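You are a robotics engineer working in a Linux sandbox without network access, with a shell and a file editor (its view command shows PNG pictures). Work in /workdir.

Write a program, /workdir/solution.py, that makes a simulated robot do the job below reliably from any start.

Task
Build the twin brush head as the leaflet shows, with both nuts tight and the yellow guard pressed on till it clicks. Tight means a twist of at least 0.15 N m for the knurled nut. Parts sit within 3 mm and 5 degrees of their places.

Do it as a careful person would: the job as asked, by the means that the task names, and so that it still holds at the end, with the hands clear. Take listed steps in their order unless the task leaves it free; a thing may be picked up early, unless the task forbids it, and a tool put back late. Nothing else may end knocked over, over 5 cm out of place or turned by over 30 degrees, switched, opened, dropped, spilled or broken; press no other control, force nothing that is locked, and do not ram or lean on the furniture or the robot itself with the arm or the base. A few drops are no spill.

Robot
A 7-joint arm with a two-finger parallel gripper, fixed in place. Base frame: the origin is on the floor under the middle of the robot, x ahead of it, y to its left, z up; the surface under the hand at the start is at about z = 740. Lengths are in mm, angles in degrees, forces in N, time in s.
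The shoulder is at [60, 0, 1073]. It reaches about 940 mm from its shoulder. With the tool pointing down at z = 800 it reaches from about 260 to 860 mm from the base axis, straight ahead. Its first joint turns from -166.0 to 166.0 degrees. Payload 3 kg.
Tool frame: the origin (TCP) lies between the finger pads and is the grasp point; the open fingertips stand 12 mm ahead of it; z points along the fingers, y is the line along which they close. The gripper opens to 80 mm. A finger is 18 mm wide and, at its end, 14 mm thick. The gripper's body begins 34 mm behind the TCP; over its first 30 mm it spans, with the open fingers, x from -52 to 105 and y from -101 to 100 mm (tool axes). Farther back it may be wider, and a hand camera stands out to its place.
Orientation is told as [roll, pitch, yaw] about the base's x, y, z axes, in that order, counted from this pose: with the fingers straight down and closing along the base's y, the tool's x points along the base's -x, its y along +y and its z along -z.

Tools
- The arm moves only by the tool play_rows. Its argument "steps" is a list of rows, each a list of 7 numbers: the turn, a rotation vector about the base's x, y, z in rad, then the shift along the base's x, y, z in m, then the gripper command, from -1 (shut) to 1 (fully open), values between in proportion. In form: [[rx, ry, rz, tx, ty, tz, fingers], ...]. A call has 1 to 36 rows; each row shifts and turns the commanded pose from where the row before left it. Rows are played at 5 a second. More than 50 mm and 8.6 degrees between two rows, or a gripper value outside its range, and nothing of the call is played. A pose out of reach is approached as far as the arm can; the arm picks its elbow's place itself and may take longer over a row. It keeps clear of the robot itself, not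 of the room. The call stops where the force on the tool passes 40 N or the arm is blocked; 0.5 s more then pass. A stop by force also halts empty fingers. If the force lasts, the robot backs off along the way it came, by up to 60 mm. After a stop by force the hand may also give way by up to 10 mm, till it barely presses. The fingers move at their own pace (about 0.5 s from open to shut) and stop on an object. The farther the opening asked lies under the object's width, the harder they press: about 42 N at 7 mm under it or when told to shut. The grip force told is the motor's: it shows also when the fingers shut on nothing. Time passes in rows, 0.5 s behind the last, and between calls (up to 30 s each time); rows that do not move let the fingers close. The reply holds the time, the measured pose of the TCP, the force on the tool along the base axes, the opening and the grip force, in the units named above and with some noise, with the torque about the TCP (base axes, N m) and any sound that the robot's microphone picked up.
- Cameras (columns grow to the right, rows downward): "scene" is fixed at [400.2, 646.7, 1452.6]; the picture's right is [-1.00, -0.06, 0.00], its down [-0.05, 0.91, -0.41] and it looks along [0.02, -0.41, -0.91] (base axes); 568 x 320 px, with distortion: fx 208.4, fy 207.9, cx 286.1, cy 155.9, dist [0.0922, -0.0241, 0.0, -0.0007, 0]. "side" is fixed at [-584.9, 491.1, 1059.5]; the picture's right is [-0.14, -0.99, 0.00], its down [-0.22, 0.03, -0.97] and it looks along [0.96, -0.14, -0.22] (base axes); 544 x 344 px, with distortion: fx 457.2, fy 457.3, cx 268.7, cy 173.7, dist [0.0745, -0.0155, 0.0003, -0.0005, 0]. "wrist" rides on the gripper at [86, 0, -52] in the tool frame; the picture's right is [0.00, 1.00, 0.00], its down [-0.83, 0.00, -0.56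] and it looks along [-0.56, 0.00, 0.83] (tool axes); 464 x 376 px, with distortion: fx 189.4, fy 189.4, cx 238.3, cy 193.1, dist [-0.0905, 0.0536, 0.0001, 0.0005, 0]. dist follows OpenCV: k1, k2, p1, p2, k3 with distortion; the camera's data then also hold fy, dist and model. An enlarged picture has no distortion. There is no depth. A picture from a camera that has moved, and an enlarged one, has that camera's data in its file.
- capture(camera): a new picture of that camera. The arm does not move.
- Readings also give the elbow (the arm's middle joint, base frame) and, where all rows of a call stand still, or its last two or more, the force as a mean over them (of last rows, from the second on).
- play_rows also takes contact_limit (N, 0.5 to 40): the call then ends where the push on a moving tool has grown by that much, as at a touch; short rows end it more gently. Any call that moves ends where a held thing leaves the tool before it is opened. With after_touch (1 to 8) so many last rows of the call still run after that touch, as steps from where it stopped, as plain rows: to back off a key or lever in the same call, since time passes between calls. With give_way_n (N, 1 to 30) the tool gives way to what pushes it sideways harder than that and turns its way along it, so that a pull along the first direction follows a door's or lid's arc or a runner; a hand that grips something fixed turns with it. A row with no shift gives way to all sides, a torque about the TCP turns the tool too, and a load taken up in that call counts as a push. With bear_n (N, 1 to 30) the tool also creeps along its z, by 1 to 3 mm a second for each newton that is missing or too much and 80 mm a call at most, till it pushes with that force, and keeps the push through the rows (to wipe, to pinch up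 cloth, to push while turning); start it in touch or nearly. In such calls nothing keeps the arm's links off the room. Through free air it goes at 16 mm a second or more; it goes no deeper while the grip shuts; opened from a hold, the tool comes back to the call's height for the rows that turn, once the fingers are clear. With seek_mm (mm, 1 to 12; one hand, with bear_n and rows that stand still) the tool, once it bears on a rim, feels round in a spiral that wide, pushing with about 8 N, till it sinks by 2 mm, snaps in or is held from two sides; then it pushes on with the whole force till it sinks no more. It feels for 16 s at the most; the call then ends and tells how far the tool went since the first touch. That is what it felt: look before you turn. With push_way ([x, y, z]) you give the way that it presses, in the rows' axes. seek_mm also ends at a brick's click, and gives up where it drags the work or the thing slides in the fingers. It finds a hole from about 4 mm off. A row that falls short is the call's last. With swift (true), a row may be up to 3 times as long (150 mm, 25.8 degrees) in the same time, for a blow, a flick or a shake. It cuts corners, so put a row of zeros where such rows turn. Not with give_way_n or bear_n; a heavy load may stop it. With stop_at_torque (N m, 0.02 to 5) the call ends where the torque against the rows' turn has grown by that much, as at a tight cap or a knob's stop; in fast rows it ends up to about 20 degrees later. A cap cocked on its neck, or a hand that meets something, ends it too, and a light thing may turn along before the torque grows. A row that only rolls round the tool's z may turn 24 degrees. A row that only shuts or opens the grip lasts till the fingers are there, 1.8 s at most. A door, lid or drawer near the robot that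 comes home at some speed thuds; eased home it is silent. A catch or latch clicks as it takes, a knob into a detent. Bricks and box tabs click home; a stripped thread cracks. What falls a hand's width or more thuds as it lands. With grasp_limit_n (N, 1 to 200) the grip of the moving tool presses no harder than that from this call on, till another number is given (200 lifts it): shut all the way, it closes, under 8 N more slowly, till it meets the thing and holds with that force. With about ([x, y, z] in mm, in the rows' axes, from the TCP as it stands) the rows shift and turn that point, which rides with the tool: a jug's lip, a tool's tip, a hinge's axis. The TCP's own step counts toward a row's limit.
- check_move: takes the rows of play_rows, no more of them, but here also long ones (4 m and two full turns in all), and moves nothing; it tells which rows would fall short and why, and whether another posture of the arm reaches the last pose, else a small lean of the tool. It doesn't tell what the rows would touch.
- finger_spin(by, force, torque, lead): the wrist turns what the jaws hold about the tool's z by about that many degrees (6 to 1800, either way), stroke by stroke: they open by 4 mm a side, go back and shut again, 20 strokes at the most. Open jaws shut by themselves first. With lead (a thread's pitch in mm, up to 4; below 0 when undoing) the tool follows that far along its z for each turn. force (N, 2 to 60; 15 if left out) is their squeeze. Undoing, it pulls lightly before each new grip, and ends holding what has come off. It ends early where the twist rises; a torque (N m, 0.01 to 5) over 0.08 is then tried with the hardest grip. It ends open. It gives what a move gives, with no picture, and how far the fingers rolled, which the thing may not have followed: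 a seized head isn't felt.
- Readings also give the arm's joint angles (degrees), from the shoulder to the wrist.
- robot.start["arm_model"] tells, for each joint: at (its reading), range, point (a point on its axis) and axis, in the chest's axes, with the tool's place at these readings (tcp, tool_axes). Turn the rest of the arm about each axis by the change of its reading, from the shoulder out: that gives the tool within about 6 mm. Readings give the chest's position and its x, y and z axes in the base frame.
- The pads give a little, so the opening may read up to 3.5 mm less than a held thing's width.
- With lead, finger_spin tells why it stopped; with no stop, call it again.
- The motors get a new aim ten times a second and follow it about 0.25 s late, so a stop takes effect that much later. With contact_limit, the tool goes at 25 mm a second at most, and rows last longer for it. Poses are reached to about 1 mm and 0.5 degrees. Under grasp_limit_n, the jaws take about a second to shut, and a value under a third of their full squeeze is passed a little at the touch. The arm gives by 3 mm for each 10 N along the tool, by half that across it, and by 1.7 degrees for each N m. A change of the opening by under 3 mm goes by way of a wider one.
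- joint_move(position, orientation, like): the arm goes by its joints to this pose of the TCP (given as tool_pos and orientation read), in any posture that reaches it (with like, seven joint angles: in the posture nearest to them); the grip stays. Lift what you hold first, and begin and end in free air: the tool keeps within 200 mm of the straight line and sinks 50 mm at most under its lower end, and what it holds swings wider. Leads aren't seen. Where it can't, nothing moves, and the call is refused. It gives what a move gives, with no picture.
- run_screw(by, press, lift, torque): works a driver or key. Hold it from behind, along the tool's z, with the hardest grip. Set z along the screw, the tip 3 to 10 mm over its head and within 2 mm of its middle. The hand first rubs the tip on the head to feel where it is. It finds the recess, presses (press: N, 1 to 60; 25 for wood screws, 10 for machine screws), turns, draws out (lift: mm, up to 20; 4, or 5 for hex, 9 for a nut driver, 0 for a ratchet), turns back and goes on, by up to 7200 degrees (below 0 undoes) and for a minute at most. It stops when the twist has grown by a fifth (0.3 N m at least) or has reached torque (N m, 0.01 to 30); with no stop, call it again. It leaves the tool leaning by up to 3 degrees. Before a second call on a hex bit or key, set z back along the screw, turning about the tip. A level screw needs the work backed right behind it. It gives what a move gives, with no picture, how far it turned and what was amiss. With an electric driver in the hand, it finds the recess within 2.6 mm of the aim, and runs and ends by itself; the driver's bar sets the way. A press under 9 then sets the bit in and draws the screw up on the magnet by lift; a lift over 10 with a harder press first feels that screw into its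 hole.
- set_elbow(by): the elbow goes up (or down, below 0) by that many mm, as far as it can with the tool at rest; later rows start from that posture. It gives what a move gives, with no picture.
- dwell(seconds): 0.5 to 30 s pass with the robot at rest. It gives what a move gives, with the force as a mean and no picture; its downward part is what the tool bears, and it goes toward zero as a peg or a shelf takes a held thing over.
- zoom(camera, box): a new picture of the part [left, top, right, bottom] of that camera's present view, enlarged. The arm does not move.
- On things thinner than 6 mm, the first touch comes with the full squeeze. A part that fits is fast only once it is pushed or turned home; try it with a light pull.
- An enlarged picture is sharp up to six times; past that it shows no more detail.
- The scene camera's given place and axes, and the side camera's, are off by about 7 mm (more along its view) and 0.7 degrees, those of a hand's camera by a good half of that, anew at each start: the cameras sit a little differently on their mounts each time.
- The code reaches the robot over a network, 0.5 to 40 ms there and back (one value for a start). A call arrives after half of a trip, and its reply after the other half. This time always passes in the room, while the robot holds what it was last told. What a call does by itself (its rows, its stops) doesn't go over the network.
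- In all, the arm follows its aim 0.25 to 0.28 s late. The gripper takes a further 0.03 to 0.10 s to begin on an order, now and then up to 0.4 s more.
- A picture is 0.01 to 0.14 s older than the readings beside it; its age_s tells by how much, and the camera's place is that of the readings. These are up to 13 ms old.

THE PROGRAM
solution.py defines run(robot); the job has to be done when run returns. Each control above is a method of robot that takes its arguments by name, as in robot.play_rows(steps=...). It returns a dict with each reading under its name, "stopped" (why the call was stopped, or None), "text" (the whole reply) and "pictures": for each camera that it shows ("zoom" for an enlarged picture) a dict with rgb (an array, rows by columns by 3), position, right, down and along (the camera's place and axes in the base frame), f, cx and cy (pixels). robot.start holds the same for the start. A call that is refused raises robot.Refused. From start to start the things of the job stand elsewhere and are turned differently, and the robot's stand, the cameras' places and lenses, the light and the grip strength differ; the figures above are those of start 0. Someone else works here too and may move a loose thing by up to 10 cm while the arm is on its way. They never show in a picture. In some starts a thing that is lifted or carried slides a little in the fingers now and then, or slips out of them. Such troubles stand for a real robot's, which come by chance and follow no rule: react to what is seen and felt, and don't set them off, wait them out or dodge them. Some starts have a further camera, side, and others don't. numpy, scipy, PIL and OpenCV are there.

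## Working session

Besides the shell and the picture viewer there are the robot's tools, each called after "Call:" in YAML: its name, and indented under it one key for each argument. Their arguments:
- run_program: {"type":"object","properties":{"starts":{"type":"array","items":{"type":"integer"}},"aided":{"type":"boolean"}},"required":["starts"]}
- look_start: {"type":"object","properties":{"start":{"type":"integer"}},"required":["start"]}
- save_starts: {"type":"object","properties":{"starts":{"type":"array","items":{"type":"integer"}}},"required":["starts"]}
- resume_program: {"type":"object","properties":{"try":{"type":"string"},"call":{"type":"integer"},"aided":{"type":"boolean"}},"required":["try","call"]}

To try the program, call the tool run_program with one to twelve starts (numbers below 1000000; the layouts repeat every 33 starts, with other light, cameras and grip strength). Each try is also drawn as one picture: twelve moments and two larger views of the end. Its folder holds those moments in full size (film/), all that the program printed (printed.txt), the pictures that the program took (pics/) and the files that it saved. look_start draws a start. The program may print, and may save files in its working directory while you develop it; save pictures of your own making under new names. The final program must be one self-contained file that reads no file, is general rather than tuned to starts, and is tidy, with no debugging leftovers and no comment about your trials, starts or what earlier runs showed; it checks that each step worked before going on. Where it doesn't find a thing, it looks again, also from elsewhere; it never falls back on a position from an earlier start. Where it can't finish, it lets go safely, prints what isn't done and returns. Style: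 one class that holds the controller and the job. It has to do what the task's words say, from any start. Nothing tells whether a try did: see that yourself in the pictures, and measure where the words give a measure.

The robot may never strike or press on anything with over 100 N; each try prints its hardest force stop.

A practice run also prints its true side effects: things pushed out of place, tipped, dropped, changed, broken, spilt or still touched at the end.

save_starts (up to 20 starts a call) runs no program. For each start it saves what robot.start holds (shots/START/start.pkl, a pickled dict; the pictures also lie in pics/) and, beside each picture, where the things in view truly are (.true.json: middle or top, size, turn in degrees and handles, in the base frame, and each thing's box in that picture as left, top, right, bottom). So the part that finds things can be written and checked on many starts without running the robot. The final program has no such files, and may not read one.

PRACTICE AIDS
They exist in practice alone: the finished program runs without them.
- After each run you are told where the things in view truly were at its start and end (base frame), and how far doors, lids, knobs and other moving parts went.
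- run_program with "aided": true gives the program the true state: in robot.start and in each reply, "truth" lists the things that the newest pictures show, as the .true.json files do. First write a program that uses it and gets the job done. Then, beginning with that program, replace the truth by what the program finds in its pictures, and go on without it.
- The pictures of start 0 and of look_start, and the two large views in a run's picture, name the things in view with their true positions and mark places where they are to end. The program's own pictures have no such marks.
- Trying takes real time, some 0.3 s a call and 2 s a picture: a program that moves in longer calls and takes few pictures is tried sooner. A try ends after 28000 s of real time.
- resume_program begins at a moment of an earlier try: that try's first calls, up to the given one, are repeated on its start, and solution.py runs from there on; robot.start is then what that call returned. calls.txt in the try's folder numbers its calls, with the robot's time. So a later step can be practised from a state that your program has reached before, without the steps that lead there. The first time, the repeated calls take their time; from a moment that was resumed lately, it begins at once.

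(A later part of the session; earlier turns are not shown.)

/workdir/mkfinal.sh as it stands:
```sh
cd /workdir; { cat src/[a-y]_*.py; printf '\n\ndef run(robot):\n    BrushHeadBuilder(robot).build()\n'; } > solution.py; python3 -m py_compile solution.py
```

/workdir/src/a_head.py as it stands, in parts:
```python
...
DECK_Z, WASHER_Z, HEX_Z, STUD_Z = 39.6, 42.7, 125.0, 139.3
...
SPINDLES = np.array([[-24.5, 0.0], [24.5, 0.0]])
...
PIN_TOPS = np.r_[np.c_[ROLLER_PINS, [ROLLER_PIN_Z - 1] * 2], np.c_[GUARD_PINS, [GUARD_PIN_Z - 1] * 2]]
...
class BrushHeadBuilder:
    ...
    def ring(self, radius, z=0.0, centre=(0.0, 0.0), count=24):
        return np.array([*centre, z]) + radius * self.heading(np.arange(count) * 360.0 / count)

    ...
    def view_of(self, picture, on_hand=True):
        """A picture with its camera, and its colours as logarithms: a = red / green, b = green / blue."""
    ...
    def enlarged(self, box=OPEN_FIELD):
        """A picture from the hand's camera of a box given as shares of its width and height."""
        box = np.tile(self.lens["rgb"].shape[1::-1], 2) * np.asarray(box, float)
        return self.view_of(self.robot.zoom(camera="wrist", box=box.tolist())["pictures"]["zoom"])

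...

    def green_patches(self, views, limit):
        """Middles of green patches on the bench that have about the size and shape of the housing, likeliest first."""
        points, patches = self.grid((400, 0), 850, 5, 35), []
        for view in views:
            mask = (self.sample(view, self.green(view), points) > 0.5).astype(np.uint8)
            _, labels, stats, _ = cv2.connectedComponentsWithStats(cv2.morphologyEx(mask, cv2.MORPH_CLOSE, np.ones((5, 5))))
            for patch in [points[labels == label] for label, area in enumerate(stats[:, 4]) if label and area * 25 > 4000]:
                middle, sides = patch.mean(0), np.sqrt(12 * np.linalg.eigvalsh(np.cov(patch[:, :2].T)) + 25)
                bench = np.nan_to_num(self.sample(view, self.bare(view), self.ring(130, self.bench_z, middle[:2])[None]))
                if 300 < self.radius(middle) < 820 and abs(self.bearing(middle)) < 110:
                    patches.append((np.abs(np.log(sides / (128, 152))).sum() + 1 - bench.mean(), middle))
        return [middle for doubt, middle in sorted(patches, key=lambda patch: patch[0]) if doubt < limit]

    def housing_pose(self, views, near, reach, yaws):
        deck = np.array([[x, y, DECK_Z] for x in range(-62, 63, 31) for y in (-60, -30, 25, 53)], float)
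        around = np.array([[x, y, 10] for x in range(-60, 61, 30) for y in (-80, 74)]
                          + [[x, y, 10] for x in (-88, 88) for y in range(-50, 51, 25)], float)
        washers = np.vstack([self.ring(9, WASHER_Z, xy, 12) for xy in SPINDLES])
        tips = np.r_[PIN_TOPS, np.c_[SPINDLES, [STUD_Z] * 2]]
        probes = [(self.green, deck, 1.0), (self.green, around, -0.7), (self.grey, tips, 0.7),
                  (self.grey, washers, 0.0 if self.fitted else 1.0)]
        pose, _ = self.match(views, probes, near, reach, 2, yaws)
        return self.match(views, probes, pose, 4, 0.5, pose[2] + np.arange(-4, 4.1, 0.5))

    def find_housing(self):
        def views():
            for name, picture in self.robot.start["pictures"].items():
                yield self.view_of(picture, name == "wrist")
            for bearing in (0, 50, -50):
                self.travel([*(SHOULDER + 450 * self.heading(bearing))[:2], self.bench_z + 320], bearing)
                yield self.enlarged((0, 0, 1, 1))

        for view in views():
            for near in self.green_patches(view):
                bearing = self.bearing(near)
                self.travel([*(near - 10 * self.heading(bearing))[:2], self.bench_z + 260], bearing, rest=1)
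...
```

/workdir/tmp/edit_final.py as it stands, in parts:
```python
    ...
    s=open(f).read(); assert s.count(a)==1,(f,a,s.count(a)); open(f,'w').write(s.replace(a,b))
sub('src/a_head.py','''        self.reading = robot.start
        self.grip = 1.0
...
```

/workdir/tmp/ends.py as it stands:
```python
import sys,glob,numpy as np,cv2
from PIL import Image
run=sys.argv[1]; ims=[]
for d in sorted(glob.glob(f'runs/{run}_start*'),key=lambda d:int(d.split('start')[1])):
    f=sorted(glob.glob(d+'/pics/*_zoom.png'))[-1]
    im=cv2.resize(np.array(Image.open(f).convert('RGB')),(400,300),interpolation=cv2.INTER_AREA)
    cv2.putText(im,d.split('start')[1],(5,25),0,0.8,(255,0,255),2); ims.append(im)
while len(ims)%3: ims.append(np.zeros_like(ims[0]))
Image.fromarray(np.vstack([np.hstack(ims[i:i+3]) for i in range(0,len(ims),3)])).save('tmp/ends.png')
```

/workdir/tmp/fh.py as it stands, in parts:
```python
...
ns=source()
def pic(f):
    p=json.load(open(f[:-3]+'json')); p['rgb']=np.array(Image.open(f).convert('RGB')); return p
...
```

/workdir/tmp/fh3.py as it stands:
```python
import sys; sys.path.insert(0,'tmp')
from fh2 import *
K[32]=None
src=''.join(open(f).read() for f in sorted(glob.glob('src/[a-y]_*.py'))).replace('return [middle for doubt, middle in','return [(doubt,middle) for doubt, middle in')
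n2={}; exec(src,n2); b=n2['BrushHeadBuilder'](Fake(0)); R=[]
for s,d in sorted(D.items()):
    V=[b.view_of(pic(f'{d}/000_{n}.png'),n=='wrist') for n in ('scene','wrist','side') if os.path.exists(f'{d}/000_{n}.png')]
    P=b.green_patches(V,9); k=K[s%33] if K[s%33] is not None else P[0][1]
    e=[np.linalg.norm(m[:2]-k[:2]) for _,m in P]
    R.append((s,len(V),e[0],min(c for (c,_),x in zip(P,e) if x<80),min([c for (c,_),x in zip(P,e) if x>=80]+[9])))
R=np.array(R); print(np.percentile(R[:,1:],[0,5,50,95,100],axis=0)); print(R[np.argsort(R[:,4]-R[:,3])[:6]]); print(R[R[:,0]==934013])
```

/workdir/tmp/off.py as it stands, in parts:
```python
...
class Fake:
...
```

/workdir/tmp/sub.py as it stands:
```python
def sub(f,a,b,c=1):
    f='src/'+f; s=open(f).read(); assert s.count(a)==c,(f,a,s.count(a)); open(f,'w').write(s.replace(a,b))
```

```bash
cd /workdir && python3 - <<'E'
import sys; sys.path.insert(0,'tmp')
from sub import sub
sub('a_head.py','def green_patches(self, views, limit):','def green_patches(self, views):')
sub('a_head.py','if doubt < limit]','if doubt < 1]')
sub('a_head.py','''        washers = np.vstack([self.ring(9, WASHER_Z, xy, 12) for xy in SPINDLES])
        tips = np.r_[PIN_TOPS, np.c_[SPINDLES, [STUD_Z] * 2]]
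        probes = [(self.green, deck, 1.0), (self.green, around, -0.7), (self.grey, tips, 0.7),
                  (self.grey, washers, 0.0 if self.fitted else 1.0)]
''','''        washers, beside = (np.vstack([self.ring(radius, WASHER_Z, xy, 12) for xy in SPINDLES]) for radius in (9, 16))
        tips = np.r_[PIN_TOPS, np.c_[SPINDLES, [STUD_Z] * 2]]
        probes = [(self.green, deck, 1.0), (self.green, around, -0.7), (self.grey, tips, 0.7)]
        if not self.fitted:
            probes += [(self.grey, washers, 1.0), (self.grey, beside, -1.0)]
''')
sub('a_head.py','''        def views():
            for name, picture in self.robot.start["pictures"].items():
                yield self.view_of(picture, name == "wrist")
''','''        def sightings():
            yield [self.view_of(picture, name == "wrist") for name, picture in self.robot.start["pictures"].items()]
''')
sub('a_head.py','''                yield self.enlarged((0, 0, 1, 1))

        for view in views():
            for near in self.green_patches(view):
''','''                yield [self.enlarged((0, 0, 1, 1))]

        for views in sightings():
            for near in self.green_patches(views):
''')
E
grep -n "green_patches\|housing_pose" src/*.py
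cat > tmp/fh4.py <<'E'
import sys; sys.path.insert(0,'tmp')
from fh import *
R=[]
for d in sorted(glob.glob('runs/04[167]*/pics/000_scene.png')):
    d=os.path.dirname(d)
    zs=sorted(glob.glob(d+'/*_zoom.png'),key=lambda f:int(os.path.basename(f).split('_')[0]))
    b=ns['BrushHeadBuilder'](Fake(0))
    V=[b.view_of(pic(f'{d}/000_{n}.png'),n=='wrist') for n in ('scene','wrist','side')]
    near=b.green_patches(V)[0]; near2=b.green_patches(V[:2])[0]
    if '934013' in d: near=np.array([-89,-709,775.])
    v=b.view_of(pic(zs[0])); t=time.time()
    pose,score=b.housing_pose([v],near,70,np.arange(0,360,3))
    _,s2=b.housing_pose([v],near,70,pose[2]+np.arange(150,210,3))
    print(d[5:-5],near[:2].round(),near2[:2].round(),pose.round(),'%.2f flipped %.2f cpu %.1f'%(score,s2,time.time()-t))
E
python3 tmp/fh4.py
```

```text
src/a_head.py:383:    def green_patches(self, views):
src/a_head.py:396:    def housing_pose(self, views, near, reach, yaws):
src/a_head.py:416:            for near in self.green_patches(views):
src/a_head.py:420:                pose, score = self.housing_pose([close], near, 70, np.arange(0, 360, 3))
src/c_cal.py:98:            rough, _ = self.housing_pose(views, self.kit, 100, self.kit[2] + np.arange(-30, 31, 3))
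041_start618249 [383. 546.] [383. 546.] [382. 542. 316.] 2.50 flipped 1.78 cpu 0.5
041_start736137 [ 439. -330.] [ 439. -330.] [ 442. -346.  224.] 2.48 flipped 1.90 cpu 0.4
041_start744886 [ 493. -170.] [ 493. -170.] [ 503. -185.  272.] 2.46 flipped 1.75 cpu 0.4
041_start749239 [ 490. -348.] [ 490. -348.] [ 511. -343.  227.] 2.28 flipped 1.77 cpu 0.4
041_start750531 [557. 228.] [557. 228.] [557. 215. 270.] 2.51 flipped 1.80 cpu 0.5
041_start784019 [603. 125.] [603. 125.] [603. 119. 270.] 2.44 flipped 1.77 cpu 0.4
041_start791054 [654. 163.] [654. 163.] [656. 163. 270.] 2.47 flipped 1.79 cpu 0.4
041_start839034 [414. 371.] [414. 371.] [411. 368. 316.] 2.53 flipped 1.82 cpu 0.4
041_start843224 [341. 578.] [341. 578.] [338. 577. 316.] 2.50 flipped 1.86 cpu 0.4
041_start863152 [512. 323.] [512. 323.] [506. 313. 270.] 2.52 flipped 1.81 cpu 0.4
041_start874975 [409. 576.] [409. 576.] [419. 580. 316.] 2.45 flipped 1.80 cpu 0.4
041_start971919 [384. 500.] [384. 500.] [383. 503.  -0.] 2.52 flipped 1.87 cpu 0.4
046_start118697 [407. 446.] [407. 446.] [420. 437. 314.] 2.51 flipped 1.85 cpu 0.4
046_start121240 [ 588. -187.] [ 588. -187.] [ 575. -205.  224.] 2.46 flipped 1.81 cpu 0.5
046_start176534 [412. 516.] [412. 516.] [417. 508. 314.] 2.43 flipped 1.82 cpu 0.4
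046_start179144 [474. 506.] [474. 506.] [488. 511. 315.] 2.44 flipped 1.78 cpu 0.3
046_start278341 [602. 220.] [602. 220.] [603. 215. 272.] 2.44 flipped 1.88 cpu 0.4
046_start297276 [546. 232.] [546. 232.] [555. 214. 270.] 2.51 flipped 1.80 cpu 0.4
046_start308005 [ 607. -321.] [ 607. -321.] [ 619. -311.  225.] 2.50 flipped 1.84 cpu 0.4
046_start371496 [394. 434.] [394. 434.] [419. 438. 314.] 2.39 flipped 1.82 cpu 0.4
046_start41076 [404. 370.] [404. 370.] [413. 366. 315.] 2.46 flipped 1.80 cpu 0.3
046_start434716 [ 495. -348.] [ 495. -348.] [ 511. -351.  225.] 2.44 flipped 1.78 cpu 0.4
046_start550319 [644. 137.] [644. 137.] [653. 163. 270.] 2.43 flipped 1.77 cpu 0.4
046_start838754 [539. 371.] [539. 371.] [556. 367. 314.] 2.52 flipped 1.83 cpu 0.5
047_start339385 [412. 584.] [412. 584.] [417. 579. 318.] 2.44 flipped 1.84 cpu 0.5
047_start413553 [ 645. -352.] [ 645. -352.] [ 647. -349.  226.] 2.47 flipped 1.83 cpu 0.4
047_start520204 [338. 433.] [338. 433.] [346. 436. 314.] 2.47 flipped 1.81 cpu 0.5
047_start629023 [ 491. -181.] [ 491. -181.] [ 500. -184.  270.] 2.48 flipped 1.77 cpu 0.5
047_start738773 [337. 519.] [337. 519.] [346. 503. 315.] 2.47 flipped 1.81 cpu 0.5
047_start808688 [594. 266.] [594. 266.] [605. 262. 270.] 2.45 flipped 1.84 cpu 0.5
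047_start818139 [375. 499.] [375. 499.] [383. 502.   2.] 2.46 flipped 1.85 cpu 0.4
047_start90817 [431. 439.] [431. 439.] [413. 438. 316.] 2.49 flipped 1.75 cpu 0.4
047_start929907 [336. 507.] [336. 507.] [348. 505. 315.] 2.45 flipped 1.77 cpu 0.4
047_start934013 [ -89. -709.] [296. 535.] [ -75. -638.  226.] 0.92 flipped 0.91 cpu 0.5
047_start983508 [418. 365.] [418. 365.] [413. 366. 316.] 2.50 flipped 1.84 cpu 0.4
047_start988146 [372. 534.] [372. 534.] [382. 543. 318.] 2.38 flipped 1.87 cpu 0.4
```

Call:
save_starts:
  starts: [200001,200002,200003,200004,200005,200006,200007,200008,200009,200010,200011,200012,200013,200014,200015,200016,200017,200018,200019,200020]

```text
shots/200001: start.pkl, pics/000_scene.true.json, pics/000_wrist.true.json, pics/000_side.true.json
shots/200002: start.pkl, pics/000_scene.true.json, pics/000_wrist.true.json, pics/000_side.true.json
shots/200003: start.pkl, pics/000_scene.true.json, pics/000_wrist.true.json, pics/000_side.true.json
shots/200004: start.pkl, pics/000_scene.true.json, pics/000_wrist.true.json, pics/000_side.true.json
shots/200005: start.pkl, pics/000_scene.true.json, pics/000_wrist.true.json, pics/000_side.true.json
shots/200006: start.pkl, pics/000_scene.true.json, pics/000_wrist.true.json, pics/000_side.true.json
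shots/200007: start.pkl, pics/000_scene.true.json, pics/000_wrist.true.json, pics/000_side.true.json
shots/200008: start.pkl, pics/000_scene.true.json, pics/000_wrist.true.json, pics/000_side.true.json
shots/200009: start.pkl, pics/000_scene.true.json, pics/000_wrist.true.json, pics/000_side.true.json
shots/200010: start.pkl, pics/000_scene.true.json, pics/000_wrist.true.json, pics/000_side.true.json
shots/200011: start.pkl, pics/000_scene.true.json, pics/000_wrist.true.json, pics/000_side.true.json
shots/200012: start.pkl, pics/000_scene.true.json, pics/000_wrist.true.json, pics/000_side.true.json
shots/200013: start.pkl, pics/000_scene.true.json, pics/000_wrist.true.json, pics/000_side.true.json
shots/200014: start.pkl, pics/000_scene.true.json, pics/000_wrist.true.json, pics/000_side.true.json
shots/200015: start.pkl, pics/000_scene.true.json, pics/000_wrist.true.json, pics/000_side.true.json
shots/200016: start.pkl, pics/000_scene.true.json, pics/000_wrist.true.json, pics/000_side.true.json
shots/200017: start.pkl, pics/000_scene.true.json, pics/000_wrist.true.json, pics/000_side.true.json
shots/200018: start.pkl, pics/000_scene.true.json, pics/000_wrist.true.json, pics/000_side.true.json
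shots/200019: start.pkl, pics/000_scene.true.json, pics/000_wrist.true.json, pics/000_side.true.json
shots/200020: start.pkl, pics/000_scene.true.json, pics/000_wrist.true.json, pics/000_side.true.json
```

Call:
save_starts:
  starts: [200021,200022,200023,200024,200025,200026,200027,200028,200029,200030,200031,200032,200033,200034,200035,200036,200037,200038,200039,200040]

```text
shots/200021: start.pkl, pics/000_scene.true.json, pics/000_wrist.true.json, pics/000_side.true.json
shots/200022: start.pkl, pics/000_scene.true.json, pics/000_wrist.true.json, pics/000_side.true.json
shots/200023: start.pkl, pics/000_scene.true.json, pics/000_wrist.true.json, pics/000_side.true.json
shots/200024: start.pkl, pics/000_scene.true.json, pics/000_wrist.true.json, pics/000_side.true.json
shots/200025: start.pkl, pics/000_scene.true.json, pics/000_wrist.true.json, pics/000_side.true.json
shots/200026: start.pkl, pics/000_scene.true.json, pics/000_wrist.true.json, pics/000_side.true.json
shots/200027: start.pkl, pics/000_scene.true.json, pics/000_wrist.true.json, pics/000_side.true.json
shots/200028: start.pkl, pics/000_scene.true.json, pics/000_wrist.true.json, pics/000_side.true.json
shots/200029: start.pkl, pics/000_scene.true.json, pics/000_wrist.true.json, pics/000_side.true.json
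shots/200030: start.pkl, pics/000_scene.true.json, pics/000_wrist.true.json, pics/000_side.true.json
shots/200031: start.pkl, pics/000_scene.true.json, pics/000_wrist.true.json, pics/000_side.true.json
shots/200032: start.pkl, pics/000_scene.true.json, pics/000_wrist.true.json, pics/000_side.true.json
shots/200033: start.pkl, pics/000_scene.true.json, pics/000_wrist.true.json, pics/000_side.true.json
shots/200034: start.pkl, pics/000_scene.true.json, pics/000_wrist.true.json, pics/000_side.true.json
shots/200035: start.pkl, pics/000_scene.true.json, pics/000_wrist.true.json, pics/000_side.true.json
shots/200036: start.pkl, pics/000_scene.true.json, pics/000_wrist.true.json, pics/000_side.true.json
shots/200037: start.pkl, pics/000_scene.true.json, pics/000_wrist.true.json, pics/000_side.true.json
shots/200038: start.pkl, pics/000_scene.true.json, pics/000_wrist.true.json, pics/000_side.true.json
shots/200039: start.pkl, pics/000_scene.true.json, pics/000_wrist.true.json, pics/000_side.true.json
shots/200040: start.pkl, pics/000_scene.true.json, pics/000_wrist.true.json, pics/000_side.true.json
```

```bash
cd /workdir && wc -c runs/047_*/printed.txt; python3 tmp/ends.py 047; python3 tmp/fh3.py
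```

```text
  0 runs/047_start339385/printed.txt
  0 runs/047_start413553/printed.txt
  0 runs/047_start520204/printed.txt
  0 runs/047_start629023/printed.txt
  0 runs/047_start738773/printed.txt
  0 runs/047_start808688/printed.txt
  0 runs/047_start818139/printed.txt
  0 runs/047_start90817/printed.txt
  0 runs/047_start929907/printed.txt
581 runs/047_start934013/printed.txt
  0 runs/047_start983508/printed.txt
  0 runs/047_start988146/printed.txt
581 total
[32]Traceback (most recent call last):
  File "/workdir/tmp/fh3.py", line 8, in <module>
    P=b.green_patches(V,9); k=K[s%33] if K[s%33] is not None else P[0][1]
TypeError: BrushHeadBuilder.green_patches() takes 2 positional arguments but 3 were given
```

View /workdir/tmp/ends.png

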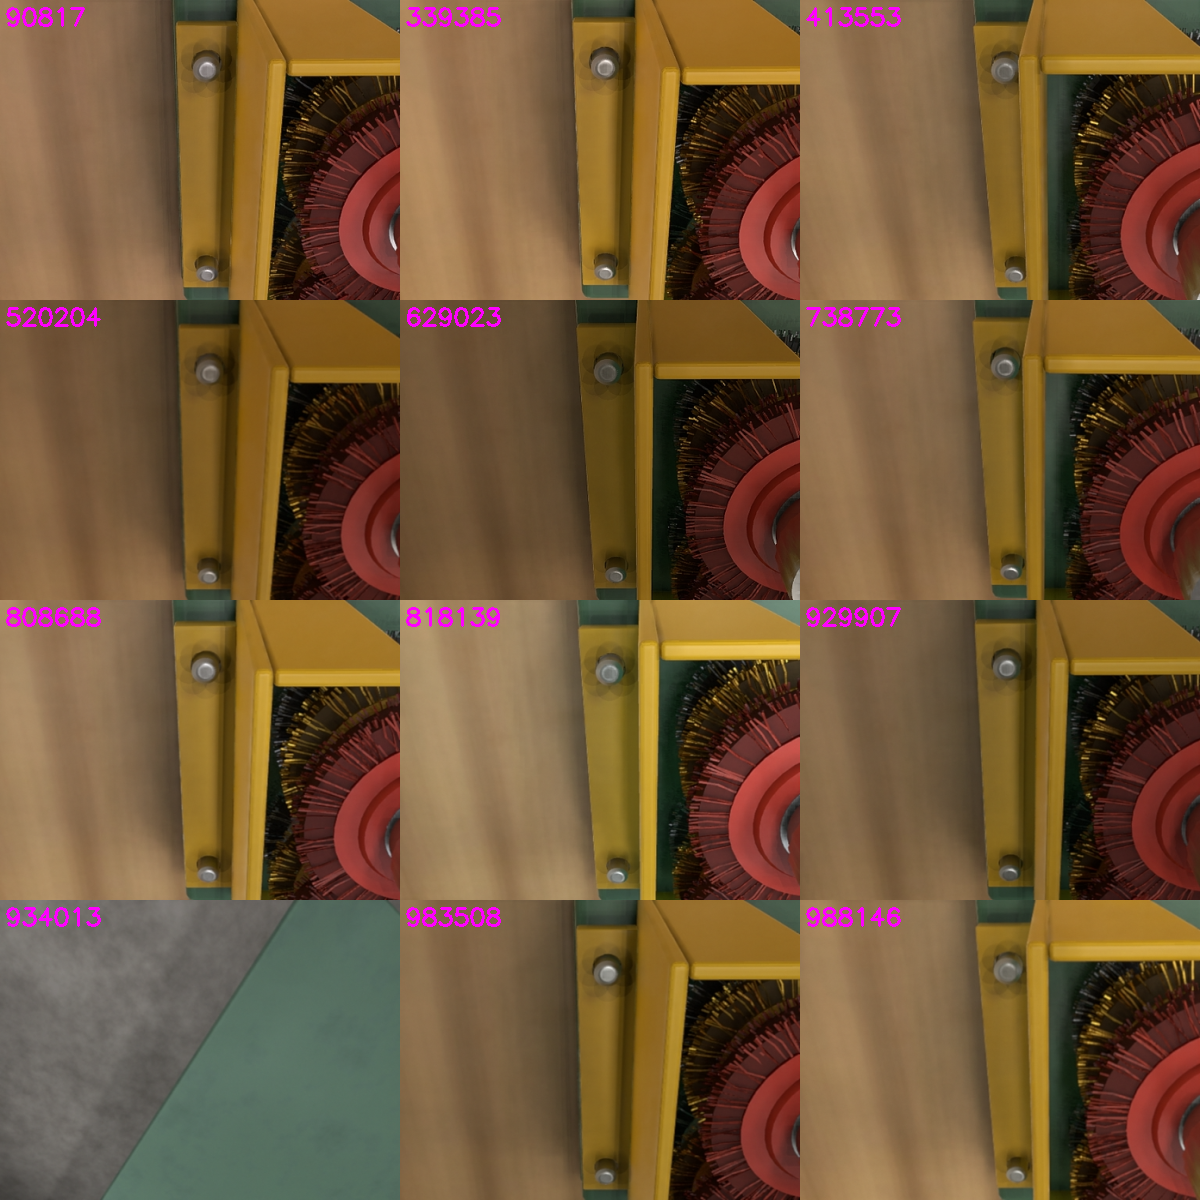

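```bash
cd /workdir && sed -i "s/b.green_patches(V,9)/b.green_patches(V[:NV])/; s/^K\[32\]=None/K[32]=None; NV=int(sys.argv[1])/; s/for doubt, middle in')$/for doubt, middle in').replace('doubt < 1]','doubt < 9]')/" tmp/fh3.py && python3 tmp/fh3.py 3 && python3 tmp/fh3.py 2 && bash mkfinal.sh && python3 tmp/chk.py; awk 'length>126' solution.py; sed -n 380,426p solution.py
```

```text
[32]
[[ 3.    0.    0.07  0.62]
 [ 3.    2.76  0.09  0.68]
 [ 3.   12.81  0.22  1.29]
 [ 3.   27.49  0.41  9.  ]
 [ 3.   33.93  0.51  9.  ]]
[[    14.        3.        2.28      0.4       0.65]
 [    38.        3.       20.81      0.39      0.69]
 [934013.        3.       17.9       0.49      0.82]
 [278341.        3.        5.61      0.34      0.68]
 [200032.        3.       11.58      0.31      0.68]
 [    12.        3.       26.51      0.33      0.71]]
[[934013.        3.       17.9       0.49      0.82]]
[32]
[[ 3.    0.    0.07  0.66]
 [ 3.    2.76  0.09  0.87]
 [ 3.   12.81  0.22  2.43]
 [ 3.   27.49  0.41  9.  ]
 [ 3.   33.93  0.51  9.  ]]
[[    38.        3.       20.81      0.39      0.69]
 [200032.        3.       11.58      0.31      0.68]
 [     5.        3.       20.57      0.37      0.8 ]
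 [     7.        3.        8.2       0.22      0.66]
 [738773.        3.       13.24      0.23      0.73]
 [200035.        3.        9.38      0.27      0.81]]
[[934013.        3.       17.9       0.49      1.04]]
undefined set()
unused {'__init__', 'build'}
undef names set()
unused globals set()

    # ------------------------------------------------------------------ the housing

    def green_patches(self, views):
        """Middles of green patches on the bench that have about the size and shape of the housing, likeliest first."""
        points, patches = self.grid((400, 0), 850, 5, 35), []
        for view in views:
            mask = (self.sample(view, self.green(view), points) > 0.5).astype(np.uint8)
            _, labels, stats, _ = cv2.connectedComponentsWithStats(cv2.morphologyEx(mask, cv2.MORPH_CLOSE, np.ones((5, 5))))
            for patch in [points[labels == label] for label, area in enumerate(stats[:, 4]) if label and area * 25 > 4000]:
                middle, sides = patch.mean(0), np.sqrt(12 * np.linalg.eigvalsh(np.cov(patch[:, :2].T)) + 25)
                bench = np.nan_to_num(self.sample(view, self.bare(view), self.ring(130, self.bench_z, middle[:2])[None]))
                if 300 < self.radius(middle) < 820 and abs(self.bearing(middle)) < 110:
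                    patches.append((np.abs(np.log(sides / (128, 152))).sum() + 1 - bench.mean(), middle))
        return [middle for doubt, middle in sorted(patches, key=lambda patch: patch[0]) if doubt < 1]

    def housing_pose(self, views, near, reach, yaws):
        deck = np.array([[x, y, DECK_Z] for x in range(-62, 63, 31) for y in (-60, -30, 25, 53)], float)
        around = np.array([[x, y, 10] for x in range(-60, 61, 30) for y in (-80, 74)]
                          + [[x, y, 10] for x in (-88, 88) for y in range(-50, 51, 25)], float)
        washers, beside = (np.vstack([self.ring(radius, WASHER_Z, xy, 12) for xy in SPINDLES]) for radius in (9, 16))
        tips = np.r_[PIN_TOPS, np.c_[SPINDLES, [STUD_Z] * 2]]
        probes = [(self.green, deck, 1.0), (self.green, around, -0.7), (self.grey, tips, 0.7)]
        if not self.fitted:
            probes += [(self.grey, washers, 1.0), (self.grey, beside, -1.0)]
        pose, _ = self.match(views, probes, near, reach, 2, yaws)
        return self.match(views, probes, pose, 4, 0.5, pose[2] + np.arange(-4, 4.1, 0.5))

    def find_housing(self):
        def sightings():
            yield [self.view_of(picture, name == "wrist") for name, picture in self.robot.start["pictures"].items()]
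            for bearing in (0, 50, -50):
                self.travel([*(SHOULDER + 450 * self.heading(bearing))[:2], self.bench_z + 320], bearing)
                yield [self.enlarged((0, 0, 1, 1))]

        for views in sightings():
            for near in self.green_patches(views):
                bearing = self.bearing(near)
                self.travel([*(near - 10 * self.heading(bearing))[:2], self.bench_z + 260], bearing, rest=1)
                close = self.look(self.ring(150, near[2], near[:2]))
                pose, score = self.housing_pose([close], near, 70, np.arange(0, 360, 3))
                if score > 1.5:
                    self.kit, self.cast = pose, close.cast
                    return
        raise RuntimeError("the green housing was not found")

    def edges(self, view, image, points, normals, tangents, reach, falling=True):
```

```bash
cd /workdir && cp solution.py tmp/final_048.py
```

```text
(no output)
```

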